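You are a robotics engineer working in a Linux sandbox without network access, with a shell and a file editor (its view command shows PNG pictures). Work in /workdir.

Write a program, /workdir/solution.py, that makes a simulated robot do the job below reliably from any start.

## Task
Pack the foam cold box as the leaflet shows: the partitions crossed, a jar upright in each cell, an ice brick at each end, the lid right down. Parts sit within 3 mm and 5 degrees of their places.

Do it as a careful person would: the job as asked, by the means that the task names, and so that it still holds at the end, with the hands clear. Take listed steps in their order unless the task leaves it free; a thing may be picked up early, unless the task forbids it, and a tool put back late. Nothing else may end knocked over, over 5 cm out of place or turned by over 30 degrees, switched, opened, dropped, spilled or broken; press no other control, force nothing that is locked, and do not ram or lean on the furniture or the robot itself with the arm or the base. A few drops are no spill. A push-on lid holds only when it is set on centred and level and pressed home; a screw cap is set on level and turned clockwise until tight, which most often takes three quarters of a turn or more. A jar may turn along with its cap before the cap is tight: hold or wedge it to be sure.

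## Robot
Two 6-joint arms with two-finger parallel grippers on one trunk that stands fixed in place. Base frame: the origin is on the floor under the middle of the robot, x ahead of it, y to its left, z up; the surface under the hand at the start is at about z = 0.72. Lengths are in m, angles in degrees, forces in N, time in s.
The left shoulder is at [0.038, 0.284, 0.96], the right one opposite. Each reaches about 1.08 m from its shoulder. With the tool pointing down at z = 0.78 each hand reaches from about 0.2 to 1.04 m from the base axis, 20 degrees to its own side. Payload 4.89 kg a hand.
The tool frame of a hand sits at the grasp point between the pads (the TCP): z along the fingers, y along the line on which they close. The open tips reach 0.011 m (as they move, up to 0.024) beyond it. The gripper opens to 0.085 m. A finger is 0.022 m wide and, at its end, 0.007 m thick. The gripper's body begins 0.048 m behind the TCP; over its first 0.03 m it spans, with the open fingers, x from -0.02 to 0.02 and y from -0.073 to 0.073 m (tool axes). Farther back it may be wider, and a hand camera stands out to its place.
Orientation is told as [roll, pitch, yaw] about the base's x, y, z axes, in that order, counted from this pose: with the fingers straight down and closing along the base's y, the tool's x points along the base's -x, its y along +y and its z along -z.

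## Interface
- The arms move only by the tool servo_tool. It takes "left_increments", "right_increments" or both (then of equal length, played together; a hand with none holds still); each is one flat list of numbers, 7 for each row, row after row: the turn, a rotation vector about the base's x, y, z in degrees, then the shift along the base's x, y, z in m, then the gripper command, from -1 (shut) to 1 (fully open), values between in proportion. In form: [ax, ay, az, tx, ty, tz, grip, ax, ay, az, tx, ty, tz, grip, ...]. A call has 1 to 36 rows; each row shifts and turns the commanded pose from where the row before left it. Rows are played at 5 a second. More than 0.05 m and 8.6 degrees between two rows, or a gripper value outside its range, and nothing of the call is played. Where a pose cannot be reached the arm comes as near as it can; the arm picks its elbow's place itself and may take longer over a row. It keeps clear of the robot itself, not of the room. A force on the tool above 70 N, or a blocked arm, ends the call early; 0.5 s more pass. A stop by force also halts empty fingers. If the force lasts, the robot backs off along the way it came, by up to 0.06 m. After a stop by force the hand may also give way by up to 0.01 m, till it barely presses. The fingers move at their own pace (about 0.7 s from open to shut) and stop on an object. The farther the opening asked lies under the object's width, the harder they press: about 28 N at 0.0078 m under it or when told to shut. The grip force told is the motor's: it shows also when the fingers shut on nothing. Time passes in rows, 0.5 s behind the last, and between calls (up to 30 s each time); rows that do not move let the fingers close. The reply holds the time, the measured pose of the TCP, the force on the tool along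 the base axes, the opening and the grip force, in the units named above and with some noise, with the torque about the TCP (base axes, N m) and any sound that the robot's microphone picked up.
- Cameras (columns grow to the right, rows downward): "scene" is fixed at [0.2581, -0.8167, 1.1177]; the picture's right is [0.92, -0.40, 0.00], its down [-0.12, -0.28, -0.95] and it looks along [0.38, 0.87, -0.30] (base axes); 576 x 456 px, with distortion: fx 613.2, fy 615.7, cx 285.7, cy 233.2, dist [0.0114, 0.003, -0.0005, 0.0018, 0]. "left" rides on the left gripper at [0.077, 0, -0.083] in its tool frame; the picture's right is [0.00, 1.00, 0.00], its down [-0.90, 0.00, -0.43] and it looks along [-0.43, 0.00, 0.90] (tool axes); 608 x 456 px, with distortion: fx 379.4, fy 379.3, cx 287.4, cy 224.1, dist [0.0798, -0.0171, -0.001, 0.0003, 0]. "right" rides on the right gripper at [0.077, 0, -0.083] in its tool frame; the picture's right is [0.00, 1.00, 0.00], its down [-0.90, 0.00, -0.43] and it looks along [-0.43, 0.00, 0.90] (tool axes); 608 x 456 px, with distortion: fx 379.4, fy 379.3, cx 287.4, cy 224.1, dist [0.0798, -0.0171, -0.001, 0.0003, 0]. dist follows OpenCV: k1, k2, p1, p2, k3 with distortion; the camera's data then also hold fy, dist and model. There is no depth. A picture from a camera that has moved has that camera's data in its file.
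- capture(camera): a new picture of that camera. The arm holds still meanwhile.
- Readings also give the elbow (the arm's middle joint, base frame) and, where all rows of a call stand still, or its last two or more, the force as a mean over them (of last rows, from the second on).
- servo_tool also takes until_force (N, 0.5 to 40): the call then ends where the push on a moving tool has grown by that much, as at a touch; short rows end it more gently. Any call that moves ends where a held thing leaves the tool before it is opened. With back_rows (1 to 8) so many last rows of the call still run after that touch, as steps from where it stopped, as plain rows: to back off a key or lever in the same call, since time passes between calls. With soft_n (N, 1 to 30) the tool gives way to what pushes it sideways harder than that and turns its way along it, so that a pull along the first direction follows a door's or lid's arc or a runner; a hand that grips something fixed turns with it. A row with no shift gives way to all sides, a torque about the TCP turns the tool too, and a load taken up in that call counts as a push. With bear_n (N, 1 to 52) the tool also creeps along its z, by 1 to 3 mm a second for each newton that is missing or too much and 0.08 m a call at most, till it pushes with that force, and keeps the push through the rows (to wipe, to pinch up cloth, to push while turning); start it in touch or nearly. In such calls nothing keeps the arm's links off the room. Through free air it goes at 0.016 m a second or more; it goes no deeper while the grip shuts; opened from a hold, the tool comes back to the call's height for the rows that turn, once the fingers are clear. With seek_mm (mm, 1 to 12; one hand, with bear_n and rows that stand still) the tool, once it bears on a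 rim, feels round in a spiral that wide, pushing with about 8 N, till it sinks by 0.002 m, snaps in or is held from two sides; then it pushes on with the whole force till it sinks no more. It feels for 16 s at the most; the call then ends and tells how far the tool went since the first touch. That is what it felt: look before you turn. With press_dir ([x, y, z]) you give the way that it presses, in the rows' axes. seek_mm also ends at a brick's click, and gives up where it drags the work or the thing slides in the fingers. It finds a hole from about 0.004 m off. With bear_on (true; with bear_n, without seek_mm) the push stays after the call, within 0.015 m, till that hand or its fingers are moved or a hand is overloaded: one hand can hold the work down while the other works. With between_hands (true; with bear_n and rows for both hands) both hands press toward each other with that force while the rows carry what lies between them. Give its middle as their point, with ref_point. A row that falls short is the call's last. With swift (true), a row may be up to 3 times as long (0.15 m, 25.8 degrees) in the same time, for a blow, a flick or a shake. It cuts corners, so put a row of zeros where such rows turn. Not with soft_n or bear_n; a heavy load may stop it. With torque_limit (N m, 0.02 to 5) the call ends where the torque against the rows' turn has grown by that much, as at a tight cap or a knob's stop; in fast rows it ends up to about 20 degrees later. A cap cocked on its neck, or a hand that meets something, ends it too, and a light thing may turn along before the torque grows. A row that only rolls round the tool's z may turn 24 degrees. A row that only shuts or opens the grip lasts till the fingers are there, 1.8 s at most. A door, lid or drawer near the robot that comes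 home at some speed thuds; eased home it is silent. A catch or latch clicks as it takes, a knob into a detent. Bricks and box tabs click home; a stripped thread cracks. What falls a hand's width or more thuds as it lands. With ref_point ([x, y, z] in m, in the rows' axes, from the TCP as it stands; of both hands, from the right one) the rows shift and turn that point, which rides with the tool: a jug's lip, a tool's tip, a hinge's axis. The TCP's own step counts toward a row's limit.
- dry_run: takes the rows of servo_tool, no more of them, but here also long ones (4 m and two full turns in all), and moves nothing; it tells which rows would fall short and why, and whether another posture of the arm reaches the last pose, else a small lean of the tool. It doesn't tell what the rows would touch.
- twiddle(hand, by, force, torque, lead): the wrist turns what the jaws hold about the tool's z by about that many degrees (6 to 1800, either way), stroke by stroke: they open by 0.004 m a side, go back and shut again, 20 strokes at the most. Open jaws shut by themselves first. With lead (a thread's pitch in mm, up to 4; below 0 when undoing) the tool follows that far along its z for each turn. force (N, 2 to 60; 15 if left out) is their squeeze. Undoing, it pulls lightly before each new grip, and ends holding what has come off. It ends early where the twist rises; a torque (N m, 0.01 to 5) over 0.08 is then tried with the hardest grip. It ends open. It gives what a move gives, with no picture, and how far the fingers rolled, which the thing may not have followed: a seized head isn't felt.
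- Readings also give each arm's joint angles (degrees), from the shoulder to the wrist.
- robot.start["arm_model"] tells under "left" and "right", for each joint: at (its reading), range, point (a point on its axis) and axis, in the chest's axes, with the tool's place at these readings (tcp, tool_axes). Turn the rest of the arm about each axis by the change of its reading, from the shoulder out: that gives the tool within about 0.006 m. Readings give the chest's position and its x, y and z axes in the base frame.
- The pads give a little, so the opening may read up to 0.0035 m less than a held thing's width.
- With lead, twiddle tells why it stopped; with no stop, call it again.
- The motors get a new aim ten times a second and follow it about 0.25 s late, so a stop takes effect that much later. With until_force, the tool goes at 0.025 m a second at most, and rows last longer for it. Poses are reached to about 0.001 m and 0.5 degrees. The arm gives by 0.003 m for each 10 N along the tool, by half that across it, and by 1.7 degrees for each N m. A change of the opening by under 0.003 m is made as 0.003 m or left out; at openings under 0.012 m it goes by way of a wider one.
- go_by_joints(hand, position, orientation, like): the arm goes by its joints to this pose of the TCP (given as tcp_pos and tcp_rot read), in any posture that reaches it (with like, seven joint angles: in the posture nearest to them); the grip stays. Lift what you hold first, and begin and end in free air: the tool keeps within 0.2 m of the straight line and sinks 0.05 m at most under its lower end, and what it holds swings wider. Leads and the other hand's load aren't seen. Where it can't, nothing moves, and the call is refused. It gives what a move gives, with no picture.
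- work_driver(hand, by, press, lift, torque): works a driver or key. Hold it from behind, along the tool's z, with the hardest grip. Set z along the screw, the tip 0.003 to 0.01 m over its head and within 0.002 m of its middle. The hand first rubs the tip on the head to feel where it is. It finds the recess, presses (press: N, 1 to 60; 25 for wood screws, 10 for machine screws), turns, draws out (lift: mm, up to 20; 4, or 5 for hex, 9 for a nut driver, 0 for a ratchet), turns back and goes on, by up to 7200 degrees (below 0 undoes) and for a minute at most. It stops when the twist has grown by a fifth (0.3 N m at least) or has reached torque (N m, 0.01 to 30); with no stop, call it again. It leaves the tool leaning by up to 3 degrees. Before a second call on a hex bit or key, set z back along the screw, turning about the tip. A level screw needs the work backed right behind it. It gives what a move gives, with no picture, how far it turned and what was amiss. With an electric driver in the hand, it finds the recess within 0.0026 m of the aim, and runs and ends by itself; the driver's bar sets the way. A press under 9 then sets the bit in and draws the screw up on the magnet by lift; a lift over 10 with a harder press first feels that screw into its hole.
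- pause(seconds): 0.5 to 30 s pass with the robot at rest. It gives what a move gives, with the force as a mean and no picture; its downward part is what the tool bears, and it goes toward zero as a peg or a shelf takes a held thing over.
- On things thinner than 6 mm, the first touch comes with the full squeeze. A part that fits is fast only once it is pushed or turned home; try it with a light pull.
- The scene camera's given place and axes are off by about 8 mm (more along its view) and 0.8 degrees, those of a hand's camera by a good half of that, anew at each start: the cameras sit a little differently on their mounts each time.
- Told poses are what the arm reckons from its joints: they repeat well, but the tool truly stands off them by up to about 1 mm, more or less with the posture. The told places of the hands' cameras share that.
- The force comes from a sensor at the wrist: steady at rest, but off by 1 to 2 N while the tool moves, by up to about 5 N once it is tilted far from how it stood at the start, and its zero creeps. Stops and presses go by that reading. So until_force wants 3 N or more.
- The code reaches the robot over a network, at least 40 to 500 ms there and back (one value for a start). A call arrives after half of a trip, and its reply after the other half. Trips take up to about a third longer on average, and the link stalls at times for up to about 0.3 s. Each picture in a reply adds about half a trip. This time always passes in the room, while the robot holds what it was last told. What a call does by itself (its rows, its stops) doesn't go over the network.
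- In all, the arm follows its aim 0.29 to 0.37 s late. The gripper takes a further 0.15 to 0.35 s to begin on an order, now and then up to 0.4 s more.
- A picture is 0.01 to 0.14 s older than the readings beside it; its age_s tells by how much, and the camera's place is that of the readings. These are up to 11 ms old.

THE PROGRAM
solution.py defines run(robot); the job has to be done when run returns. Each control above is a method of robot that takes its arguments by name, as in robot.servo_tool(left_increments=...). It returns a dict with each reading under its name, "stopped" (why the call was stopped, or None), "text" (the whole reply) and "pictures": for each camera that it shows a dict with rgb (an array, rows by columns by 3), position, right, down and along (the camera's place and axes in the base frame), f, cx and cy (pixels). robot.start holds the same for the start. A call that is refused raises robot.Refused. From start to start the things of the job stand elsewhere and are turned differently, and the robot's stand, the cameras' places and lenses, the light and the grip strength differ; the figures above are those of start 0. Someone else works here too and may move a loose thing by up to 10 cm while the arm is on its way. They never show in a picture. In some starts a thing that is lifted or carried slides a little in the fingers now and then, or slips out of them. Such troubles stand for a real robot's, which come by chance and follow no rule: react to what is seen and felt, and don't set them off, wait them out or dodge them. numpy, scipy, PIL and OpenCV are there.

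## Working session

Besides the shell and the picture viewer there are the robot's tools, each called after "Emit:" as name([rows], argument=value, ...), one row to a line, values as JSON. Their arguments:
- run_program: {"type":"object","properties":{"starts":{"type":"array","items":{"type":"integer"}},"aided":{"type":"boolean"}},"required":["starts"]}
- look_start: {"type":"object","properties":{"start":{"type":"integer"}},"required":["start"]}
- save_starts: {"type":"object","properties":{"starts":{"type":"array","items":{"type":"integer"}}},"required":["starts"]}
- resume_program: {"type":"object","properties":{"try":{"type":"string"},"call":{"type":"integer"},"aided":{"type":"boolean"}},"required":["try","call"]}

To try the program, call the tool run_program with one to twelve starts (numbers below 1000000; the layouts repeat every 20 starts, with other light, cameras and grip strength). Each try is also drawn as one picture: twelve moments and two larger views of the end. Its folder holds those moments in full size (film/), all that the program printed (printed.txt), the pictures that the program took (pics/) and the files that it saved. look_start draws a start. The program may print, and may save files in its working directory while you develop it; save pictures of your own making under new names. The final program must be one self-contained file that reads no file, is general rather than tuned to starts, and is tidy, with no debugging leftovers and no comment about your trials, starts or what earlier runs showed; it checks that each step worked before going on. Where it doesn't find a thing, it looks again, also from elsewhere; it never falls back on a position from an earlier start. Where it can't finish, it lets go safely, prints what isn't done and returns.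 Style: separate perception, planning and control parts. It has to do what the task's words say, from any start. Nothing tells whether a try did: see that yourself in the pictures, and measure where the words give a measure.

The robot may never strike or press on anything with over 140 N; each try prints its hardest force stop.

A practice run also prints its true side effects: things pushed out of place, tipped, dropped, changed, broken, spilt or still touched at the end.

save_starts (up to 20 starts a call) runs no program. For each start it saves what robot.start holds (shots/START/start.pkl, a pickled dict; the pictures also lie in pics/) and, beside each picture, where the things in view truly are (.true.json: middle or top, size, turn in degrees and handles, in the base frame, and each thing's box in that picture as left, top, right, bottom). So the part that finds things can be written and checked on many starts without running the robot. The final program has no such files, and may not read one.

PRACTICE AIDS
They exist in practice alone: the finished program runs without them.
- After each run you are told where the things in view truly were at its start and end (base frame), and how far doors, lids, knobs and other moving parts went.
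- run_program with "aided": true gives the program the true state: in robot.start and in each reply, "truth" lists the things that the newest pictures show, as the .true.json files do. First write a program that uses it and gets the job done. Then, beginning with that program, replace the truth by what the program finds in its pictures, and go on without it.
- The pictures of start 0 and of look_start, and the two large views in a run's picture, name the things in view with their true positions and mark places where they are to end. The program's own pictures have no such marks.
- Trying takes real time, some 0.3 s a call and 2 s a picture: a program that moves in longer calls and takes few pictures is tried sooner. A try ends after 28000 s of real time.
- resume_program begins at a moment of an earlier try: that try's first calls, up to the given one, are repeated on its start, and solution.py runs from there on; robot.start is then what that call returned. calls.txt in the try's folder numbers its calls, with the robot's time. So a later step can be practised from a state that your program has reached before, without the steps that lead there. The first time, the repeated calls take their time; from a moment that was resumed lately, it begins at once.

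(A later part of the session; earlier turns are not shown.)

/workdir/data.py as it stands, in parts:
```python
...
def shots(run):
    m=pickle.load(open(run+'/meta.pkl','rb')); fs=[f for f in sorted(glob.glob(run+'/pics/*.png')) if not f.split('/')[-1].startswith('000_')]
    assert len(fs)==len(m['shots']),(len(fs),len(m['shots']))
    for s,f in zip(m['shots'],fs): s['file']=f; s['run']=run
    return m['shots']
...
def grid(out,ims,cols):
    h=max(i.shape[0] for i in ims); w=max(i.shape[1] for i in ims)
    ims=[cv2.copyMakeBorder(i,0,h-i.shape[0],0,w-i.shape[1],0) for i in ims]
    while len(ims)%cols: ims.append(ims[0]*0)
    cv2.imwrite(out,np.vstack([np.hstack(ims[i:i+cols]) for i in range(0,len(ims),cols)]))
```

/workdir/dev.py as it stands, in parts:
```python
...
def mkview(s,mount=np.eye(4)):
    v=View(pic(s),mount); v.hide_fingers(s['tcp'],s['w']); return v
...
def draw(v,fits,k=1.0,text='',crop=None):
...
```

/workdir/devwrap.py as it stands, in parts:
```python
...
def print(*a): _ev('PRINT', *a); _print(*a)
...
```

```bash
cd /workdir && cat src/f_job.py
```

```text
# ============================================================================
# The job.
# ============================================================================

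STANDING = np.array([0.006, 0.006, 0.0015, 0.1, 0.1, 4.0])
TRACKING = np.array([0.002, 0.002, 0.0005, 0.1, 0.1, 1.0])


class Packer:
    def __init__(self, robot):
        self.hands = [Hand(robot, "left"), Hand(robot, "right")]
        self.active = self.hands[0]
        self.box = None
        self.packed = {}    # place: pose in the box's frame
        self.undone = list(CONTENTS)
        self.seen = {shape: [] for shape in HANDLING}
        self.homes = {shape: [] for shape in HANDLING}  # where parts were taken from
        self.tried = []     # tool poses from which a fallen part could not be taken
        self.lid_home = None    # where the lid lay, while it is away from there
        self.sweep = [(hand, np.array([x, y * hand.outward, TABLE + 0.06])) for x, y in SWEEP for hand in self.hands]

    def other(self, hand):
        return self.hands[hand is self.hands[0]]

    def use(self, hand):
        self.other(hand).park()
        self.active = hand
        return hand

    def nearer_hand(self, pose):
        return self.hands[int(pose[1, 3] < self.box[1, 3])]

    # ---- The box

    def without_contents(self, view):
        view = view.without_parts()
        for place, pose in self.packed.items():
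            if place.shape not in PARTITIONS:
                points = apply(pose, place.shape.points)
                points[:, 2] = np.maximum(points[:, 2], BOX.top)
                view.hide(apply(self.box, points), margin=2)
        return view

    def box_guesses(self, hand):
        if self.box is not None:
            yield self.box
        for point in sorted((point for owner, point in self.sweep if owner is hand), key=lambda point: abs(point[1])):
            fits = detect(BOX, hand.look_from(viewpoint(point, 0.42)), point, 0.28, leeway=FREE, most=4)
            yield from (facing(on_table(fit.pose), 90) for fit in fits[:2] if fit.support > 0.4)

    def find_box(self, hand):
        """Measures the box from above, searching for it if need be; gives the view and the fit."""
        options = {} if hand.calibrated else dict(leeway=FREE, rises=np.arange(-0.016, 0.017, 0.004), wide=False)
        for guess in self.box_guesses(hand):
            for _ in range(3):
                view = hand.look_from(box_viewpoint(guess, *OVERHEAD_VIEW))
                fit = spot(BOX, view.without_parts(), guess, **options)
                if fit is None:
                    break
                settled, guess = misplacement(BOX, fit.pose, guess) < 0.02, on_table(fit.pose)
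                if settled:
                    self.box = guess
                    return view, fit
        raise Setback("the box is not to be seen")

    def calibrate(self, hand):
        """Finds how the hand's camera truly sits, from views of the box."""
        hand.mount = np.eye(4)
        views, fits = ([item] for item in self.find_box(hand))
        hand.mount, box, misfit = calibrate(views, fits)
        for station in CALIBRATION_VIEWS:
            view = hand.look_from(box_viewpoint(box, *station))
            fit = spot(BOX, view, box, FREE, rises=(-0.003, 0, 0.003), wide=False)
            if fit:
                views.append(view)
                fits.append(fit)
                hand.mount, box, misfit = calibrate(views, fits)
        if len(views) > 4 and misfit > 0.6:
            hand.mount, box, misfit = min((calibrate(views[:left_out] + views[left_out + 1:], fits[:left_out] + fits[left_out + 1:])
                                           for left_out in range(len(views))), key=lambda result: result[2])
        if len(views) < 4 or misfit > 1.2:
            raise Setback(f"the {hand.side} camera's views of the box disagree")
        self.box, hand.calibrated = box, True

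    def track_box(self, hand, view):
        """Updates the box's pose from a near view, else from above; tells whether it still stands where it stood."""
        before = self.box
        fit = spot(SHADED_BOX, self.without_contents(view), before, TRACKING, wide=False)
        if fit is None or misplacement(BOX, fit.pose, before) > 0.005:
            self.find_box(hand)
            return misplacement(BOX, self.box, before) < 0.002
        self.box = on_table(fit.pose)
        return True

    def look_into_box(self, hand):
        """Views from above and aslant, each with the box's pose as it shows there."""
        above, _ = self.find_box(hand)
        views = [(above, self.box)]
        for station in INSPECTION_VIEWS:
            view = hand.look_from(box_viewpoint(self.box, *station))
            fit = spot(BOX, view.without_parts(), self.box, TRACKING, wide=False)
            if fit:
                views.append((view, levelled(fit.pose)))
        if len(views) < 2:
            raise Setback("the box does not stay in its place")
        return views

    def inspect(self, views):
        """Notes what stands in the box, and which places are not yet right."""
        for place in reversed(CONTENTS):
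            if place.shape in PARTITIONS and any(other.shape is JAR for other in self.packed):
                break
            fits = [(box, fit_packed(place.shape, view, box @ place.pose)) for view, box in views]
            pose = consensus(place.shape, [relative(box, fit.pose) for box, fit in fits if fit])
            self.packed.pop(place, None)
            if pose is not None:
                self.packed[place] = pose
        self.undone = [place for place in CONTENTS if place not in self.packed
                       or misplacement(place.shape, self.packed[place], place.pose) > HANDLING[place.shape].tolerance]

    # ---- Finding and taking a part

    def loose(self, pose):
        return not inside(self.box, pose)

    def survey(self, hand, point):
        view = self.use(hand).look_from(viewpoint(point, 0.42))
        for shape, poses in self.seen.items():
            if any(place.shape is shape and place not in self.packed for place in CONTENTS + [LID_PLACE]):
                for fit in detect(shape, view, point, 0.28, leeway=STANDING):
                    if (self.loose(fit.pose) and convincing(shape, fit, view)
                            and all(apart(fit.pose, pose) > 0.03 for pose in poses)):
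                        poses.append(at_height(levelled(fit.pose), shape.rest))
        return view

    def sightings(self, shape):
        """Where such a part may be: first as last seen, then from new looks all over the table."""
        poses, stops = self.seen[shape], self.sweep
        if self.homes[shape]:
            stops = sorted(stops, key=lambda stop: np.linalg.norm(stop[1] - self.homes[shape][-1][:3, 3]))
        for stop in [None] + stops:
            if stop:
                view = self.survey(*stop)
                if shape in (JAR, BRICK) and self.homes[JAR] and not poses:
                    self.retrieve(shape, fit_fallen(shape, [view], self.scene(), upright(*stop[1]), 0.22, 0.28))
            poses.sort(key=lambda pose: pose[0, 3])
            while poses:
                yield poses.pop(0)

    def forget(self, shape, pose):
        self.seen[shape][:] = [other for other in self.seen[shape] if apart(other, pose) > 0.03]

    def note(self, shape, pose):
        self.forget(shape, pose)
        self.seen[shape].append(pose)

    def measure(self, hand, shape, guess):
        handling = HANDLING[shape]
        for _ in range(3):
            yaw = 0 if shape.round else wrap(yaw_of(guess) - handling.look_turn)
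            view = hand.look_from(viewpoint(top_of(shape, guess), handling.distance, yaw, 0 if shape is LID else 10))
            fit = spot(shape, view, guess, STANDING, wanted=self.loose)
            if fit is None:
                return None
            settled, guess = misplacement(shape, fit.pose, guess) < 0.015, levelled(fit.pose)
            if settled:
                return upright(*guess[:3, 3]) if shape.round else facing(guess, 15)
        return None

    def target(self, place, yaw):
        """A place's pose now, turned the way that suits a hand which comes with this yaw."""
        return facing(self.box @ place.pose, np.clip(yaw, -20, 20))

    def choose_lean(self, hand, place, pose):
        target = self.target(place, yaw_of(pose))
        for lean in (0, 10, -10, 18, -18, 26, -26):
            tool = tool_on_part(place.shape, lean)
            if hand.reaches([at_height(pose, CARRY) @ tool, at_height(target, CARRY) @ tool, target @ tool]):
                return lean
        return None

    def grasp(self, hand, shape, pose, lean):
        """Goes down on a part, looking once more on the way, and shuts on it."""
        approach, tool = HANDLING[shape].approach, tool_on_part(shape, lean)
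        hand.rise()
        hand.opening = approach
        hand.travel(upright(z=max(0.045, TRAVEL - (pose @ tool)[2, 3])) @ pose @ tool)
        hand.move(upright(z=0.045) @ pose @ tool)
        fit = refine(shape, pose, hand.look(), (0.0007, 0.002, 0.0007, 0.1, 0.1, 1.0), (5, 3, 2.5, 2.5))
        if fit.support < 0.45 or misplacement(shape, fit.pose, pose) > 0.005:
            raise Setback(f"the {shape.name} is no longer where it was")
        pose = levelled(fit.pose)
        hand.move(upright(z=0.04) @ pose @ tool)
        if not hand.feel_toward(pose @ tool, 6):
            raise Setback(f"the fingers met something on the way to the {shape.name}")
        self.shut_on(hand, shape, pose, tool)

    def shut_on(self, hand, shape, pose, tool, width=None):
        """Shuts on a part from the tool pose `tool` in its frame, across its usual width or the one given."""
        opening, handling = hand.opening, HANDLING[shape]
        widths, release = ((width - 0.005, width + 0.004), opening) if width else (handling.widths, handling.release)
        for squeeze in handling.squeezes:
            hand.set_opening(squeeze)
            if hand.holds(*widths):
                held = np.linalg.inv(tool)
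                held[[0, 2], 3] = relative(hand.pose, pose)[[0, 2], 3]
                hand.load = Load(shape, held, pose, release)
                return
            hand.set_opening(opening)
        raise Setback(f"the fingers did not get hold of the {shape.name}")

    def take(self, place):
        """Finds a part for this place and lifts it; gives the hand that has it."""
        shape = place.shape
        for guess in self.sightings(shape):
            hand = self.use(self.nearer_hand(guess))
            pose = self.measure(hand, shape, guess)
            lean = None if pose is None else self.choose_lean(hand, place, pose)
            if lean is not None:
                self.note(shape, pose)
                self.grasp(hand, shape, pose, lean)
                self.homes[shape] = [home for home in self.homes[shape] if apart(home, pose) > 0.03] + [pose]
                hand.rise()
                self.forget(shape, pose)
                return hand
        raise Setback(f"no {shape.name} is to be seen within reach")

    # ---- Packing

    def let_go(self, hand):
        """Opens the fingers. A jar's cap may cling to a pad: a fresh grip lower down frees it."""
        load, hand.load = hand.load, None
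        pose, gap = hand.pose @ load.pose, hand.pose[:3, 1] * (load.release - hand.width) / 2
        hand.set_opening(load.release)
        for _ in range(2):
            if load.shape is JAR and clings(JAR, hand.look(), pose, gap):
                hand.lower(upright(z=-0.002) @ hand.aim, 8)
                hand.set_opening(0)
                hand.set_opening(load.release)
            else:
                break

    def put_back(self, hand):
        shape, origin = hand.load.shape, hand.load.origin
        tool = origin @ np.linalg.inv(hand.load.pose)
        foot = foot_of(shape, origin)
        hand.travel(upright(z=CARRY - foot) @ tool)
        hand.lower(upright(z=-0.002 if shape in PARTITIONS else TABLE - 0.006 - foot) @ tool, 5)
        self.let_go(hand)
        if tilt_of(origin) < 1:
            self.note(shape, origin)

    def push_home(self, hand, shape, pose, lean, forces):
        """Presses on a part that should stand at `pose`; tells whether it is then felt to be right down."""
        summit = shape.points[:, 2].max()
        tool = pose @ pointing((HANDLING[shape].along, 0, summit), 0, lean) @ upright(z=-tip_length(0))
        return any(abs(hand.press(tool, force) - pose[2, 3] - summit) < 0.002 for force in forces)

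    def insert(self, hand, place):
        load, shape = hand.load, place.shape
        taken_at = yaw_of(load.origin)

        def tool_for(height, shift=(0, 0)):
            target = self.target(place, taken_at) @ upright(*shift)
            return at_height(target, height) @ np.linalg.inv(load.pose)

        for shift in [(0, 0), (0, 0), (0.0015, 0), (-0.0015, 0), (0, 0.0015), (0, -0.0015)]:
            hand.travel(tool_for(CARRY))
            view = hand.look()
            if shape not in PARTITIONS:
                fit = fit_held(shape, view, hand.pose @ load.pose)
                if fit.support < 0.55:
                    raise Setback(f"the {shape.name} sits badly in the fingers")
                load.pose = relative(hand.pose, fit.pose)
            hand.hide_load(view)
            if not self.track_box(hand, view):
                continue
            hand.move(tool_for(CARRY - 0.004, shift))
            descend = hand.lower if shape in PARTITIONS else hand.set_down
            touched = descend(tool_for(TABLE + FLOOR - 0.006, shift), 6)
            excess = (hand.pose @ load.pose)[2, 3] - TABLE - FLOOR
            if touched and excess < 0.022:
                self.let_go(hand)
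                if shape in PARTITIONS and excess > 0.002:
                    if not self.push_home(hand, shape, self.target(place, taken_at), hand.lean, (8, 16)):
                        raise Setback(f"the {shape.name} is not right down")
                return
        raise Setback(f"the {shape.name} does not go in")

    def reseat(self, hand, place):
        """Shifts a part that stands in its cell, but not in the middle of it."""
        shape = place.shape
        target = self.target(place, 0)
        pose = facing(self.box @ self.packed[place], yaw_of(target))
        tool = tool_on_part(shape, self.choose_lean(hand, place, pose) or 0)
        hand.rise()
        hand.opening = HANDLING[shape].release
        hand.travel(at_height(pose @ tool, TRAVEL))
        if hand.lower(pose @ tool, 5):
            hand.move(upright(z=0.001) @ hand.aim)
        self.shut_on(hand, shape, pose, tool)
        tool = np.linalg.inv(hand.load.pose)
        hand.move(upright(z=0.004) @ pose @ tool)
        hand.move(upright(z=0.004) @ target @ tool)
        hand.set_down(upright(z=-0.005) @ target @ tool, 5)
        self.let_go(hand)

    # ---- A jar or brick that has fallen over

    def scene(self):
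        return [(BOX, self.box), *[(place.shape, self.box @ pose) for place, pose in self.packed.items()],
                *[(shape, pose) for shape, poses in self.seen.items() for pose in poses]]

    def examine(self, shape, guess):
        """The pose of a part seen lying at about `guess`, from three sides; None if there is none."""
        for _ in range(2):
            if guess is not None:
                hand, centre = self.use(self.nearer_hand(guess)), apply(guess, shape.middle)
                views = [hand.look_from(viewpoint(centre, *station)) for station in FALLEN_VIEWS]
                guess = fit_fallen(shape, views, self.scene(), upright(*centre), 0.05, 0.05)
                if guess is not None and np.linalg.norm(apply(guess, shape.middle) - centre) < 0.05:
                    break
        return guess

    def choose_pickup(self, shape, pose):
        """A hand and its grip: if possible one from which the part can be stood up, else any that shifts it."""
        grips = list(itertools.islice(pickups(shape, pose, cloud(self.scene(), 0.004)[0], self.tried), 80))
        near = self.nearer_hand(pose)
        for hand, choosy in ((near, True), (self.other(near), True), (near, False)):
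            usable = (grip for grip in grips
                      if not choosy or handovers(shape, grip, hand.outward) is not None)
            for grip in itertools.islice(usable, 8):
                if self.use(hand).reaches([upright(z=0.12) @ pose @ grip.tool, pose @ grip.tool]):
                    return hand, grip
        raise Setback(f"the fallen {shape.name} cannot be got at")

    def free_spots(self, shape):
        """Where there is room for a part: where others were taken from, and between them in front of the box."""
        front = min(home[0, 3] for homes in self.homes.values() for home in homes)
        middle = np.mean([home[:3, 3] for home in self.homes[JAR]], axis=0)
        return [*self.homes[shape], upright(*middle),
                *[upright(front, self.box[1, 3] + y, TABLE, yaw) for y in (-0.04, 0.04) for yaw in (0, 90)]]

    def choose_resting_place(self, hand, grip):
        shape = hand.load.shape
        for pose in resting_places(shape, grip, self.free_spots(shape), cloud(self.scene(), 0.004)[0]):
            if hand.reaches([upright(z=CARRY - TABLE) @ pose @ grip.tool, pose @ grip.tool]):
                hand.load.origin = pose
                return
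        raise Setback(f"there is no room for the {shape.name}")

    def close_in(self, hand, shape, pose, grip, standoff):
        """Comes at a part along the fingers and shuts on it; backs off if that fails."""
        tool = pose @ grip.tool
        hand.opening = grip.opening
        hand.travel(tool @ upright(z=-standoff))
        try:
            if not hand.feel_toward(tool, 5):
                raise Setback(f"the fingers met something on the way to the fallen {shape.name}")
            self.shut_on(hand, shape, pose, grip.tool, grip.width)
        except Setback:
            self.tried.append(tool)
            hand.move(tool @ upright(z=-standoff))
            raise

    def hand_over(self, giver, grip, turn):
        """Has the other hand take the part by this grip, above where it is to stand; gives that hand."""
        taker, load = self.other(giver), giver.load
        for share in (0, 0.5, 1):
            pose = upright(*(1 - share) * load.origin[:2, 3] + (share * 0.58, 0), TABLE + 0.18) @ turn
            if giver.reaches([pose @ np.linalg.inv(load.pose)]) and taker.reaches([pose @ grip.tool]):
                break
        else:
            raise Setback(f"the hands cannot pass the {load.shape.name}")
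        giver.move(at_height(giver.aim, max(giver.aim[2, 3], TABLE + 0.18)))
        giver.travel(pose @ np.linalg.inv(load.pose))
        self.close_in(taker, load.shape, pose, grip, 0.07)
        giver.load = None
        giver.set_opening(load.release)
        giver.move(giver.aim @ upright(z=-0.08))
        self.choose_resting_place(self.use(taker), grip)
        return taker

    def retrieve(self, shape, guess):
        """Picks up a part seen lying at `guess` and stands it up; tells whether there was one."""
        pose = self.examine(shape, guess)
        if pose is None:
            return False
        hand, grip = self.choose_pickup(shape, pose)
        tool = pose @ grip.tool
        self.close_in(hand, shape, pose, grip, max(0.05, (tool[2, 3] - TRAVEL) / tool[2, 2]))
        hand.rise()
        self.choose_resting_place(hand, grip)
        for passing in handovers(shape, grip, hand.outward) or []:
            hand = self.hand_over(hand, *passing)
        self.put_back(hand)
        return True

    # ---- The lid

    def box_unmoved(self, hand):
        """Has the free hand look at the box under the hovering lid."""
        watcher = self.other(hand)
        view = watcher.look_from(viewpoint(top_of(BOX, self.box), 0.42, wrap(yaw_of(self.box), 90 * hand.outward), 35))
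        view.hide(apply(hand.pose @ hand.load.pose, LID.points))
        fit = refine(BOX, self.box, self.without_contents(view), TRACKING, (5, 3, 2.5, 2.5))
        return fit.weakest > 0.4 and misplacement(BOX, fit.pose, self.box) < 0.005

    def close_box(self):
        """Sets the lid on and presses it home."""
        if self.active is not self.hands[0]:
            self.find_box(self.use(self.hands[0]))
        hand = self.take(LID_PLACE)
        self.lid_home = origin = hand.load.origin
        tool = np.linalg.inv(hand.load.pose)
        beside = upright(min(origin[0, 3], self.box[0, 3]), origin[1, 3], CARRY, yaw_of(origin))
        for _ in range(3):
            hand.travel(beside @ tool)
            target = self.target(LID_PLACE, yaw_of(origin))
            hand.travel(at_height(target, CARRY + 0.04) @ tool)
            if self.box_unmoved(hand):
                break
            hand.travel(beside @ tool)
            self.find_box(self.other(hand))
            self.other(hand).park()
        else:
            raise Setback("the box does not stay in its place")
        hand.move(at_height(target, CARRY) @ tool)
        hand.lower(at_height(target, TABLE + BOX.top + 0.001) @ tool, 4)
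        self.let_go(hand)
        if not self.push_home(hand, LID, target, hand.lean, (25, 40)):
            raise Setback("the lid is not right down")

    def clear_box(self):
        """Takes a lid that sits badly on the box back to where it lay."""
        hand = self.use(self.nearer_hand(self.lid_home))
        seat = self.box @ LID_PLACE.pose
        view = hand.look_from(box_viewpoint(at_height(self.box, TABLE + 0.04), *OVERHEAD_VIEW))
        fit = spot(LID, view, seat, FREE, rises=(0.004, 0.012, 0.024), wanted=lambda pose: not self.loose(pose))
        if fit:
            pose = facing(levelled(fit.pose), np.clip(yaw_of(self.lid_home), -20, 20))
            self.grasp(hand, LID, pose, self.choose_lean(hand, LID_PLACE, pose) or 0)
            hand.load.origin = self.lid_home
            self.put_back(hand)
        self.lid_home = None

    # ---- The whole

    def step(self):
        """Looks at how things stand and does the next thing; tells whether that finished the job."""
        for hand in reversed(self.hands):
            if not hand.calibrated:
                self.calibrate(self.use(hand))
        if self.lid_home is not None:
            self.clear_box()
        views = self.look_into_box(self.use(self.active))
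        self.inspect(views)
        for shape in (BRICK, JAR):
            if self.homes[shape] and any(place.shape is shape and place not in self.packed for place in CONTENTS):
                guess = fit_fallen(shape, [view for view, _ in views], self.scene(), self.box, 0.13, 0.085)
                if guess is not None and inside(self.box, guess @ frame(shape.middle), 0.02) and self.retrieve(shape, guess):
                    return False
        if not self.undone:
            self.close_box()
            return True
        place = self.undone[0]
        if place in self.packed:
            self.reseat(self.active, place)
        else:
            self.insert(self.take(place), place)
        return False

    def make_safe(self):
        """Sets down whatever is held and lifts the hands clear."""
        for hand in self.hands:
            for _ in range(3):
                try:
                    if hand.load:
                        self.use(hand)
                        self.put_back(hand)
                    hand.rise()
                    break
                except Setback as setback:
                    print(f"Setback: {setback}.")

    def run(self):
        setbacks, done = Counter(), False
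        for _ in range(32):
            try:
                done = self.step()
            except Setback as setback:
                print(f"Setback: {setback}.")
                setbacks[str(setback)] += 1
                self.make_safe()
            if done or any(count > (1 if "to be seen" in text else 4) for text, count in setbacks.items()):
                break
        for hand in self.hands:
            hand.park()
        missing = ", ".join(place.shape.name for place in self.undone + [LID_PLACE])
        print("Done: the box is packed and the lid is right down." if done else f"Not in place: {missing}.")


def run(robot):
    Packer(robot).run()
```

```bash
cd /workdir && cat devwrap.py build.sh summ.py showlog.py sub.py; cat dev.py data.py fal.py t13.py t17.py t20.py t22.py; ls
```

```text
# ---- development logging only
import pickle, traceback, time as _time
_LOG, _SHOTS, _EV = [], [], []
_NAMES = {'foam cold box': BOX, 'foam lid': LID, 'short partition': SHORT_CARD, 'long partition': LONG_CARD, 'crab roe jar': JAR, 'blue ice brick': BRICK}
_T = [None]
_stack = lambda: '/'.join(f.name for f in traceback.extract_stack()[:-2] if f.filename == traceback.extract_stack()[-1].filename and f.name not in ('run', 'step', '_w', '_play', '_look', '<genexpr>', '<listcomp>', 'travel'))
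def _err(shape, pose):
    best = None
    for t in _T[0] or []:
        if _NAMES.get(t['name']) is shape:
            c = t['centre']; T = upright(c[0], c[1], c[2] - t['size'][2] / 2, t['yaw'] + (90 if shape is BRICK else 0))
            d = relative(T, pose) if not shape.round else relative(upright(*T[:3, 3]), pose)
            e = [round(float(x), 1) for x in (*d[:3, 3] * 1000, 0 if shape.round else wrap(yaw_of(d)))]
            if best is None or np.hypot(*e[:2]) < np.hypot(*best[:2]): best = e
    return best
def _ev(*a): _EV.append((len(_LOG), len(_SHOTS) - 1, ' '.join(str(x) for x in a)))
def _fit(shape, f): return 'None' if f is None else 'v%.2f s%.2f w%.2f err %s' % (f.visible, f.support, f.weakest, _err(shape, f.pose))
def _wrap(name, fn):
    real = globals()[name]
    def _w(*a, **k):
        r = real(*a, **k); fn(r, *a, **k); return r
    globals()[name] = _w
_wrap('spot', lambda r, shape, *a, **k: _ev('spot', _stack(), shape.name, _fit(shape, r)))
_wrap('fit_held', lambda r, shape, *a, **k: _ev('held', shape.name, _fit(shape, r), 'tilt %.1f' % tilt_of(r.pose)))
_wrap('fit_packed', lambda r, shape, view, pose: r and _ev('packed', shape.name, _fit(shape, r)))
_wrap('calibrate', lambda r, v, f: _ev('calib', len(v), (r[0][:3, 3] * 1000).round(1), _err(BOX, r[1]), 'rms %.2f' % r[2]))
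_wrap('clings', lambda r, *a: _ev('clings', r))
_wrap('consensus', lambda r, shape, poses: poses and _ev('consensus', shape.name, len(poses), [tuple((p[:2, 3] * 1000).round(1).tolist()) for p in poses], r is not None))
def _refine(r, shape, *a, **k):
    caller = traceback.extract_stack()[-3].name
    if hasattr(Packer, caller): _ev('refine', caller, shape.name, _fit(shape, r))
_wrap('refine', _refine)
def _note(shape, matched, share, pose):
    c = apply(pose, shape.middle); T = [t for t in _T[0] or [] if _NAMES.get(t['name']) is shape]
    t = min(T, key=lambda t: np.linalg.norm(c - t['centre'])) if T else None
    _ev('fallen', _stack(), shape.name, 'm%.0f s%.2f' % (matched, share), c.round(3), 'tilt %.0f' % tilt_of(pose), t and ('err', ((c - t['centre']) * 1000).round(0), t['tilt']))
_cp = Packer.choose_pickup
def _w(s, shape, pose):
    h, g = _cp(s, shape, pose); t = pose @ g.tool
    _ev('pickup', h.side, 'lean %.0f twist %.0f slant %.0f' % (180 - tilt_of(t), twist_of(t), g.slant), g.width, round(g.opening, 3), apply(g.tool, (0, 0, tip_length(g.width))).round(3)); return h, g
Packer.choose_pickup = _w
_ho = Packer.hand_over
def _w(s, giver, g, turn):
    _ev('handover', giver.side, 'slant %.0f twists %.0f %.0f' % (g.slant, twist_of(turn @ np.linalg.inv(giver.load.pose)), twist_of(turn @ g.tool)), g.width, round(g.opening, 3), apply(g.tool, (0, 0, tip_length(g.width))).round(3))
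    return _ho(s, giver, g, turn)
Packer.hand_over = _w
_DROPS = 0
_LIDS = 0
_print = print
def print(*a): _ev('PRINT', *a); _print(*a)
_press = Hand.press
def _w(s, tool, force):
    r = _press(s, tool, force); _ev('press', force, round(r, 4)); return r
Hand.press = _w
class _Robot:
    def __init__(s, r): s.r = r; s.start = r.start; s.Refused = r.Refused; s.hands = {}; _T[0] = r.start.get('truth'); s.n = 0; s.loads = []; s.rows = 0
    def sabotage(s, k):
        if not hasattr(s, 'rng'):
            s.rng = np.random.default_rng(int(s.start['pictures']['left']['rgb'].sum())); s.drops = {int(i): s.rng.uniform(3.5, 15) for i in s.rng.choice(8, _DROPS, replace=False)}
        side = 'left' if 'left_increments' in k else 'right'; h = s.hands[side]; tag = _stack()
        if not h.load or h.load.shape in PARTITIONS or 'retrieve' in tag or not tag.startswith(('take/rise', 'insert/move', 'close_box/move')): return
        if not any(l is h.load for l in s.loads):
            s.loads.append(h.load); s.rows = 0
            if h.load.shape is LID:
                s.drops = {}
                if sum(l.shape is LID for l in s.loads) <= _LIDS: s.drops[len(s.loads) - 1] = (s.rng.integers(2) + (h.pose[0, 3] > 9), s.rng.uniform(.15, .85))
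        if h.load.shape is LID:
            s.rows += 1; inc = np.reshape(k[side + '_increments'], (-1, 7)); at = s.drops.get(len(s.loads) - 1)
            if at and (inc[:, 4].sum() < -.15 or (at[0] == 0 and s.rng.random() < .5 and len(inc) > 4)):
                j = int(at[1] * len(inc)); inc = np.vstack([inc, np.tile([0, 0, 0, 0, 0, 0, inc[0, 6]], (3, 1))]); inc[j:j + 3, 6] = 2 * (h.width + 0.006) / .085 - 1
                k[side + '_increments'] = inc[:36].ravel().tolist(); del s.drops[len(s.loads) - 1]; _ev('PRINT Setback-dropper', 'lid', j, len(inc))
            return
        at = s.drops.get(len(s.loads) - 1); inc = np.reshape(k[side + '_increments'], (-1, 7))
        if at is not None and s.rows + len(inc) > at:
            j = max(int(at - s.rows), 0); inc = np.vstack([inc, np.tile([0, 0, 0, 0, 0, 0, -1.], (3, 1))]); inc[j:j + 3, 6] = 2 * (h.width + 0.004) / .085 - 1
            k[side + '_increments'] = inc[:36].ravel().tolist(); del s.drops[len(s.loads) - 1]; _ev('PRINT Setback-dropper', h.load.shape.name, tag, j, len(inc))
        s.rows += len(inc)
    def servo_tool(s, **k):
        if _DROPS or _LIDS: s.sabotage(k)
        o = s.r.servo_tool(**k); _T[0] = o.get('truth'); s.n += 1
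        side = 'left' if 'left_increments' in k else 'right'; inc = np.reshape(k[side + '_increments'], (-1, 7))
        _LOG.append(dict(side=side, tag=_stack(), n=s.n, w=(inc[0, 6] + 1) / 2 * .085, kw={a: b for a, b in k.items() if 'incr' not in a}, o=o)); return o
    def dry_run(s, **k):
        o = s.r.dry_run(**k); s.n += 1
        if 'fall short' in o['text']: _ev('dry', o['text'][:150])
        return o
    def capture(s, camera):
        o = s.r.capture(camera=camera); _T[0] = o.get('truth'); s.n += 1
        p = dict(o['pictures'][camera]); p.pop('rgb'); h = s.hands[camera]
        _SHOTS.append(dict(name=_stack(), side=camera, pic=p, truth=_T[0], tcp=h.pose, w=h.width, mount=h.mount, call=len(_LOG), n=s.n, box=s.packer.box,
                           load=h.load and (h.load.shape.name, h.load.pose))); return o
_cb = Packer.clear_box
def _w(s):
    if _LIDS:
        T = [t for t in _T[0] or [] if t['name'] == 'foam lid']; h = s.use(s.hands[0])
        c = np.array(T[0]['centre']) if T else s.lid_home[:3, 3]
        for st in ((0.42, 0, 0), (0.33, 60, 12), (0.33, 0, -30), (0.33, -60, 12)): h.look_from(viewpoint(c + (0.01, -0.015, 0), *st))
        _ev('PRINT Setback-lid', [(t['centre'], t['yaw'], t['tilt']) for t in _T[0] or [] if t['name'] in ('foam lid', 'foam cold box')])
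    return _cb(s)
Packer.clear_box = _w
def run(robot):
    r = _Robot(robot); r.packer = p = Packer(r); r.hands = {h.side: h for h in p.hands}
    try: p.run()
    except Exception: _ev('CRASH', traceback.format_exc()); raise
    finally: pickle.dump(dict(log=_LOG, shots=_SHOTS, ev=_EV), open('meta.pkl', 'wb'))
#!/bin/bash
cd /workdir; cat src/[a-f]_*.py > solution.py; [ "$1" = dev ] && sed "s/^_DROPS = 0/_DROPS = ${2:-0}/; s/^_LIDS = 0/_LIDS = ${3:-0}/" devwrap.py >> solution.py; python3 -c "import solution"; wc -l solution.py
import pickle,sys,glob,re,numpy as np
NOM={'short partition':[(0,0)],'long partition':[(0,0)],'crab roe jar':[(a*34.8,b*30.8) for a in(-1,1) for b in(-1,1)],'blue ice brick':[(90.5,0),(-90.5,0)]}
def final(m):
    for s in m['shots'][::-1]:
        T=s['truth'] or []; b=[t for t in T if t['name']=='foam cold box']
        if b and 'inspect' in s['name']: break
    else: return ''
    b=b[0]; a=np.radians(b['yaw']); out=[]
    for t in T:
        if t['name'] in NOM:
            d=(np.array(t['centre'])-b['centre'])*1000; u,v=d[0]*np.cos(a)+d[1]*np.sin(a),-d[0]*np.sin(a)+d[1]*np.cos(a)
            if abs(u)<130 and abs(v)<85:
                e=min(np.hypot(u-x,v-y) for x,y in NOM[t['name']]); z=d[2]-{'s':4,'l':4,'c':15,'b':14}[t['name'][0]]
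                out.append('%s%.1f'%(t['name'][0],e)+('/z%.0f'%z if abs(z)>.5 else '')+('/t%d'%t['tilt'] if t['tilt']>1 else ''))
    return ' '.join(out)
for r in sorted(glob.glob('runs/%s_*'%sys.argv[1])):
    m=pickle.load(open(r+'/meta.pkl','rb'))
    ev=[t for _,_,t in m['ev']]
    print(r[5:],final(m),'| reseats',sum(l['tag'].startswith('reseat/shut_on/set') for l in m['log']),'clings',sum(t=='clings True' for t in ev),[t[6:] for t in ev if t.startswith('press')])
    if len(sys.argv)>2:
        for c,k,t in m['ev']:
            if t.startswith(('PRINT Set','CRASH')): print('    ',c,k,t[6:])
import pickle,sys,re,numpy as np
def show(run,a=0,b=9999,pat='',calls=True):
    m=pickle.load(open(run+'/meta.pkl','rb')); prev={}; ev=m.get('ev',[])
    def out(s):
        if re.search(pat,s): print(s)
    for i,l in enumerate(m['log']+[None]):
        if a<=i<b:
            for c,k,t in ev:
                if c==i: out('   [%d] %s'%(k,t))
        if l is None: break
        o=l['o']; s=l['side']
        cur={(t['name'][:9],tuple(t['centre']),t.get('yaw'),t.get('tilt')) for t in o.get('truth',[]) if t['name'].split()[-1] in('box','partition','jar','brick','lid')}
        ch=[c for c in cur if c not in prev]
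        for c in cur: prev[c]=1
        if a<=i<b and calls:
            out(' '.join(str(x) for x in (i,s[0],l['tag'][-34:],o[s+'_tcp_pos'],'Fz',o[s+'_ft_force'][2],'w',o[s+'_gripper_width'],o[s+'_gripper_force'],(o['stopped'] or '')[28:58],ch if i else '')))
if __name__=='__main__': show(sys.argv[1],int(sys.argv[2]),int(sys.argv[3]),*sys.argv[4:5])
def sub(f,*pairs):
    s=open(f).read()
    for a,b in pairs:
        assert a in s,(f,a)
        s=s.replace(a,b)
    open(f,'w').write(s)
def between(f,a,b,new):
    s=open(f).read(); i=s.index(a); j=s.index(b,i) if b else len(s)
    open(f,'w').write(s[:i]+new+s[j:])
import glob,time
exec(''.join(open(f).read() for f in sorted(glob.glob('/workdir/src/[abc]_*.py'))))
from data import *
NAMES={'foam cold box':BOX,'foam lid':LID,'short partition':SHORT_CARD,'long partition':LONG_CARD,'crab roe jar':JAR,'blue ice brick':BRICK}
def truths(T,shape):
    out=[]
    for t in T:
        if NAMES.get(t['name']) is shape:
            c=t['centre']; out.append(upright(c[0],c[1],c[2]-t['size'][2]/2,t['yaw']+(90 if shape is BRICK else 0)))
    return out
def mkview(s,mount=np.eye(4)):
    v=View(pic(s),mount); v.hide_fingers(s['tcp'],s['w']); return v
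def err(p,t):
    d=relative(t,p); return np.r_[d[:3,3]*1000,wrap(yaw_of(d)),tilt_of(d)].round(1)
def draw(v,fits,k=1.0,text='',crop=None):
    im=v.rgb[:,:,::-1]; im=(np.clip(im/np.percentile(im,99.5),0,1)**.7*255).astype(np.uint8)
    im=im.copy(); im[v.clear<.5]=im[v.clear<.5]//2+np.uint8([40,0,40])
    o=np.zeros(2)
    if crop: im=im[crop[1]:crop[3],crop[0]:crop[2]]; o=np.array(crop[:2])
    im=cv2.resize(im,None,fx=k,fy=k,interpolation=cv2.INTER_CUBIC)
    for f in fits:
        for p,ok in zip(v.project(apply(f.pose,f.edges.points)),f.edges.found):
            cv2.circle(im,tuple(np.round(((p-o+.5)*k-.5)*8).astype(int)),8,(0,255,0) if ok else (0,0,255),-1,cv2.LINE_AA,3)
    cv2.putText(im,text,(3,14),0,.5,(0,255,255)); return im
def calib_run(S,side,verbose=False):
    vs=[];fs=[];m=np.eye(4); ss=[]
    for s in S:
        if s['side']==side and s['name'].startswith('cal'):
            v=mkview(s,m); t=truths(s['truth'],BOX)[0]
            c=[f for dz in ((-.012,-.008,-.004,0,.004,.008,.012) if not vs else (-.003,0,.003)) for f in detect(BOX,v,t[:3,3],0.03,yaws=yaw_of(t)+np.arange(-3,4,1.5),rest=TABLE+dz,leeway=FREE,most=1)]
            f=max(c,key=lambda f:f.support)
            if verbose: print(s['name'],err(f.pose,t),round(f.visible,2),sorted([round(g.support,2) for g in c])[::-1])
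            vs.append(v); fs.append(f); ss.append(s)
            m,b,rms=calibrate(vs,fs)
    if verbose: print(side,(m[:3,3]*1000).round(1),Rotation.from_matrix(m[:3,:3]).as_rotvec(degrees=True).round(2),err(b,t),round(rms,2))
    return m,b,vs,fs,ss
import pickle,glob,cv2,numpy as np
def shots(run):
    m=pickle.load(open(run+'/meta.pkl','rb')); fs=[f for f in sorted(glob.glob(run+'/pics/*.png')) if not f.split('/')[-1].startswith('000_')]
    assert len(fs)==len(m['shots']),(len(fs),len(m['shots']))
    for s,f in zip(m['shots'],fs): s['file']=f; s['run']=run
    return m['shots']
def pic(s): return dict(s['pic'],rgb=cv2.imread(s['file'])[:,:,::-1].copy())
def grid(out,ims,cols):
    h=max(i.shape[0] for i in ims); w=max(i.shape[1] for i in ims)
    ims=[cv2.copyMakeBorder(i,0,h-i.shape[0],0,w-i.shape[1],0) for i in ims]
    while len(ims)%cols: ims.append(ims[0]*0)
    cv2.imwrite(out,np.vstack([np.hstack(ims[i:i+cols]) for i in range(0,len(ims),cols)]))
from t13 import *
import pickle,re
def cases(pats=('016_*','017_*')):
    out=[]
    for pat in pats:
      for r in sorted(glob.glob('runs/'+pat)):
        S=shots(r); m=pickle.load(open(r+'/meta.pkl','rb'))
        for c,k,t in m['ev']:
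            if t.startswith('fallen'):
                shape=JAR if ' jar m' in t else BRICK
                n=3 if ('retrieve' in t or 'look_into_box' in S[k]['name']) else 1
                Q=S[k-n+1:k+1]; kind='box' if 'look_into_box' in S[k]['name'] else 'near' if n==3 else 'sweep'
                sc,st=scene_of(Q); st=[x for x in st if NAMES[x['name']] is shape]
                out.append(dict(run=r[5:],k=k,shape=shape,Q=Q,kind=kind,scene=sc,stray=st,text=t))
    return out
def aim(s,d):
    sight=CAMERA_PLACE+d*np.array([-np.sin(np.radians(18)),0,np.cos(np.radians(18))]); return apply(s['tcp'],sight)
def fit(c):
    V=[mkview(s,s['mount']) for s in c['Q']]
    if c['kind']=='box': a=(c['Q'][0]['box'],.13,.085)
    elif c['kind']=='near': a=(upright(*aim(c['Q'][0],.27)),.05,.05)
    else: a=(upright(*aim(c['Q'][0],.42)),.22,.28)
    return V,fit_fallen(c['shape'],V,c['scene'],*a,c['kind']=='sweep' or (c['kind']=='near' and np.linalg.norm(a[0][:2,3]-c['Q'][0]['box'][:2,3])>.13))
if __name__=='__main__':
    C=[c for c in cases() if c['kind']=='near' and c['shape'] is JAR and c['stray']]; seen=set()
    for c in C:
        key=(c['run'],tuple(c['stray'][0]['centre']))
        if key in seen: continue
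        seen.add(key)
        import dev; R={}
        fit_fallen.__globals__['_note']=lambda sh,m,s,p:R.update(p=p,m=m,s=s)
        V,_=fit(c)
        if not R: continue
        p,n,pt=JAR.skin(.003); P=apply(R['p'],p); N=n@R['p'][:3,:3].T; line=''
        for v in V:
            lv=np.log(v.rgb+6); col=lv[...,::2]-lv[...,1:2]; b=v.rgb.sum(2); neu=(np.abs(col).max(2)<.35)&(b>=np.median(b)); col-=np.median(col[neu],0)
            tr=Traces(v,c['scene']); a,_=tr.compare(P,N,pt); f=a*((tr.eye-P)**2).sum(1); px=tr.pixels(P)
            for k in (2,1):
                q=col[px][(f>.6)&(pt==k)]
                line+=' %s(%.2f %.2f %.2f|%.2f)'%('.go'[k],*np.percentile(q[:,0],(25,50,75)),np.median(q[:,1])) if len(q)>15 else ' '*25
        print(c['run'][4:],c['k'],c['stray'][0]['tilt'],'s%.2f'%R['s'],line)
from dev import *
def tpose(t,shape):
    c=t['centre']; return upright(c[0],c[1],c[2]-t['size'][2]/2,t['yaw']+(90 if shape is BRICK else 0))
def scene_of(S,skip=None):
    T={}
    for s in S:
        for t in s['truth']:
            if t['name'] in NAMES: T[t['name'],tuple(t['centre'])]=t
    sc=[(NAMES[t['name']],tpose(t,NAMES[t['name']])) for t in T.values() if t['tilt']<3 and t is not skip and (skip is None or t['centre']!=skip['centre'])]
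    return sc,[t for t in T.values() if t['tilt']>=3]
def overlay(v,shape,pose):
    im=draw(v,[])
    if pose is not None:
        p,n,k=shape.skin(.004); P=apply(pose,p); ok=((v.pose[:3,3]-P)*(n@pose[:3,:3].T)).sum(1)>0
        for q,c in zip(v.project(P[ok]),k[ok]): cv2.circle(im,tuple(np.round(q).astype(int)),1,[(255,0,255),(0,255,0),(0,0,255),(0,255,255)][c],-1)
    return im
def report(shape,r):
    if r is None: return 'None'
    pose,area,match,paints=r
    return '%s tilt %.0f | '%(apply(pose,(0,0,.036 if shape is JAR else .0353)).round(4),tilt_of(pose))+' '.join('%s a%.0f m%.2f'%(list(PAINTS)[k][:2],area[:,paints==k].sum()/len(area),(area*match)[:,paints==k].sum()/(1e-9+area[:,paints==k].sum())) for k in sorted(set(paints)))
if __name__=='__main__':
  ims=[]
  for r,ks,shape in (('34',(53,54,55),JAR),('34',(58,),JAR),('38',(69,70),BRICK),('38',(77,),BRICK),('30',(61,62,63),BRICK)):
    S=shots('runs/011_start'+r); S=[S[k] for k in ks]; V=[mkview(s,s['mount']) for s in S]
    sc,st=scene_of(S); t0=time.time()
    res=fit_fallen(shape,V,sc,np.array(st[0]['centre'])+(.02,.02,0),.1 if len(ks)>1 else .25)
    print(r,st[0]['centre'],st[0]['tilt'],report(shape,res),'%.1fs'%(time.time()-t0))
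    ims+=[overlay(v,shape,res and res[0]) for v in V]
  grid('tmp/a.png',ims[:3]+ims[4:],3)
from solution import *
import time
box=upright(.72,0,.72,90)
full=[(BOX,box)]+[(p.shape,box@p.pose) for p in CONTENTS[:6]]
def lying(shape,c,rot):
    T=frame(c)@nudge((0,0,0,*rot))@frame(-shape.middle); return T
cases=[('jar lying %d'%y,JAR,frame((.7,-.25,.749))@upright(yaw=y)@nudge((0,0,0,0,90,0))@frame(-JAR.middle),full[:6]) for y in (0,70,180,250)]
cases+=[('brick flat %d'%y,BRICK,frame((.7,-.25,.7372))@upright(yaw=y)@nudge((0,0,0,90,0,0))@frame(-BRICK.middle),full) for y in (0,70,180,250)]
cases+=[('jar inv',JAR,box@CONTENTS[5].pose@frame((0,0,.072),DOWN),full[:6]),('brick end',BRICK,lying(BRICK,(.7,-.25,.78),(0,90,0)),full),('jar 50',JAR,lying(JAR,(.7,-.25,.77),(0,50,0)),full),('brick 60',BRICK,lying(BRICK,(.7,-.25,.755),(60,0,0)),full),('brick inv',BRICK,box@CONTENTS[6].pose@frame((0,0,.0706),DOWN),full)]
d=lambda g:'slant %.0f w%.3f o%.3f tip %s'%(g.slant,g.width,g.opening,apply(g.tool,(0,0,tip_length(g.width))).round(3))
for n,sh,pose,sc in cases:
    t0=time.time(); G=list(itertools.islice(pickups(sh,pose,cloud(sc,.004)[0],[]),80)); t1=time.time()
    out='%s: %d grips'%(n,len(G))
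    for o in (-1,1):
        for i,g in enumerate(G):
            H=handovers(sh,g,o)
            if H is not None: break
        else: continue
        t=pose@g.tool; out+=' out %d #%d lean %.0f twist %.0f '%(o,i,180-tilt_of(t),twist_of(t))+d(g)
        for h in H:
            out+='\n     -> '+d(h[0])+' twists %.0f %.0f lean %.0f'%(twist_of(h[1]@g.tool),twist_of(h[1]@h[0].tool),180-tilt_of(h[1]@g.tool))+' room %.3f'%clearance(h[0].room,h[0].tool,apply(g.tool,g.room.skin(.003)[0])); g=h[0]
        break
    print(out,'%.1f %.1fs'%(t1-t0,time.time()-t1))
from dev import *
S=shots('runs/017_start48'); ims=[]
for i,s in enumerate(S):
    T=truths(s['truth'] or [],LID)
    if T and s['side']=='left' and ('survey' in s['name'] or 'measure' in s['name']):
        v=mkview(s,s['mount']); f=refine(LID,T[0],v,(0.006, 0.006, 0.0015, 0.1, 0.1, 4.0),(5,3,2.5,2.5))
        print(i,s['name'],round(f.visible,2),round(f.support,2),round(f.weakest,2),err(f.pose,T[0]))
        if i in (95,114) or (len(ims)<1 and f.visible>.7): ims+=[cv2.imread(s['file']),draw(v,[f],text=str(i))]
grid('tmp/g.png',ims[::2]+ims[1::2],3)
from fal import *
import sys,multiprocessing as mp
C=cases()
S=shots('runs/011_start34')
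for Q,kind in ((S[53:56],'box'),):
    sc,st=scene_of(Q); C.append(dict(run='011_start34',k=55,shape=JAR,Q=Q,kind=kind,scene=sc,stray=st))
seen={}; D=[]
for c in C:
    key=(c['run'],c['kind'],tuple(np.round(c['Q'][0]['tcp'][:2,3],1)),tuple(c['stray'][0]['centre']) if c['stray'] else None,c['shape'].name)
    if key not in seen: seen[key]=1; D.append(c)
D=[c for c in D if re.search(sys.argv[1],c['run']+c['kind']+c['shape'].name)]
def job(i):
    c=D[i]; R={}; fit_fallen.__globals__['_note']=lambda sh,m,s,p:R.update(p=p,m=m,s=s)
    t0=time.time(); V,p=fit(c)
    if not R: return '%s %d %s %s nothing'%(c['run'][4:],c['k'],c['kind'],c['shape'].name)
    mid=apply(R['p'],(0,0,.036 if c['shape'] is JAR else .0353)); T=[t for s in c['Q'] for t in s['truth'] if NAMES.get(t['name']) is c['shape'] and t['tilt']>=3]
    t=min(T,key=lambda t:np.linalg.norm(mid-t['centre'])) if T else None
    ex=''
    if p is not None and t and c['kind']=='near':
        q=sharpen(c['shape'],p,V); ex=' => %s tilt %.0f %s'%(((apply(q,(0,0,.036 if c['shape'] is JAR else .0353))-t['centre'])*1000).round(1),tilt_of(q),[round(judge(FALLEN_JAR if c['shape'] is JAR else BRICK,q,v).support,2).item() for v in V]); pickle.dump(q,open('tmp/pose_%s_%d.pkl'%(c['run'],c['k']),'wb'))
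    return '%s %d %s %s %s m%.0f s%.2f tilt %.0f %s'%(c['run'][4:],c['k'],c['kind'],c['shape'].name[-5:],'OK ' if p is not None else 'rej',R['m'],R['s'],tilt_of(R['p']),('%s %d'%(((mid-t['centre'])*1000).round(0),t['tilt'])) if t else mid.round(2))+ex
def j2(i): print(job(i),flush=True)
with mp.Pool(2) as P: list(P.imap(j2,range(len(D))))
ana1.py
ana2.py
build.sh
calls.py
collect.py
data.py
dev.py
devwrap.py
ex1.py
ex2.py
ex3.py
ex4.py
exp
exp.sh
fal.py
geo0.py
lib0.py
lib1.py
m1.py
m2.py
pics
runs
shots
show_truth.py
showlog.py
slides.py
solution.py
src
start0
sub.py
summ.py
t1.py
t10.py
t11.py
t12.py
t13.py
t14.py
t15.py
t16.py
t17.py
t18.py
t19.py
t2.py
t20.py
t21.py
t22.py
t3.py
t4.py
t5.py
t6.py
t7.py
t8.py
t9.py
tmp
view.py
```

```bash
cd /workdir && cat > t23.py <<'EOF'
from dev import *
CASES=[(42,72),(42,83),(45,97),(46,151),(49,97),(50,94),(53,120),(53,131)]
if __name__=='__main__':
    ims=[]
    for st,k in CASES:
        S=shots('runs/017_start%d'%st)
        print(st,k,[(t['name'],t['centre'],t['yaw'],t['tilt'],t['size']) for t in S[k]['truth'] if t['name'] in ('foam lid','foam cold box')])
        for j in (0,2):
            im=draw(mkview(S[k+j],S[k+j]['mount']),[],k=.66,text='%d %d'%(st,k+j)); ims.append(im)
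    grid('tmp/a.png',ims,4)
EOF
python3 t23.py
```

```text
42 72 [('foam cold box', [0.742, -0.092, 0.755], -90.0, 0, [0.25, 0.16, 0.07]), ('foam lid', [0.739, 0.251, 0.759], -90.0, 0, [0.25, 0.16, 0.06])]
42 83 [('foam cold box', [0.742, -0.092, 0.755], -90.0, 0, [0.25, 0.16, 0.07]), ('foam lid', [0.736, -0.058, 0.824], -88.0, 6, [0.25, 0.16, 0.06])]
45 97 [('foam cold box', [0.741, 0.011, 0.755], -123.0, 0, [0.25, 0.16, 0.07]), ('foam lid', [0.745, 0.31, 0.767], -101.0, 6, [0.25, 0.16, 0.06])]
46 151 [('foam cold box', [0.7, 0.105, 0.755], -92.0, 0, [0.25, 0.16, 0.07]), ('foam lid', [0.698, 0.247, 0.808], -90.0, 25, [0.25, 0.16, 0.06])]
49 97 [('foam cold box', [0.782, 0.05, 0.755], -78.0, 0, [0.25, 0.16, 0.07]), ('foam lid', [0.795, 0.419, 0.767], -27.0, 6, [0.25, 0.16, 0.06])]
50 94 [('foam cold box', [0.682, -0.051, 0.755], -98.0, 0, [0.25, 0.16, 0.07]), ('foam lid', [0.683, 0.11, 0.803], -94.0, 19, [0.25, 0.16, 0.06])]
53 120 [('foam cold box', [0.706, 0.008, 0.755], -83.0, 0, [0.25, 0.16, 0.07]), ('foam lid', [0.748, 0.354, 0.759], -88.0, 0, [0.25, 0.16, 0.06])]
53 131 [('foam cold box', [0.706, 0.008, 0.755], -83.0, 0, [0.25, 0.16, 0.07]), ('foam lid', [0.707, 0.099, 0.821], -80.0, 9, [0.25, 0.16, 0.06])]
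```

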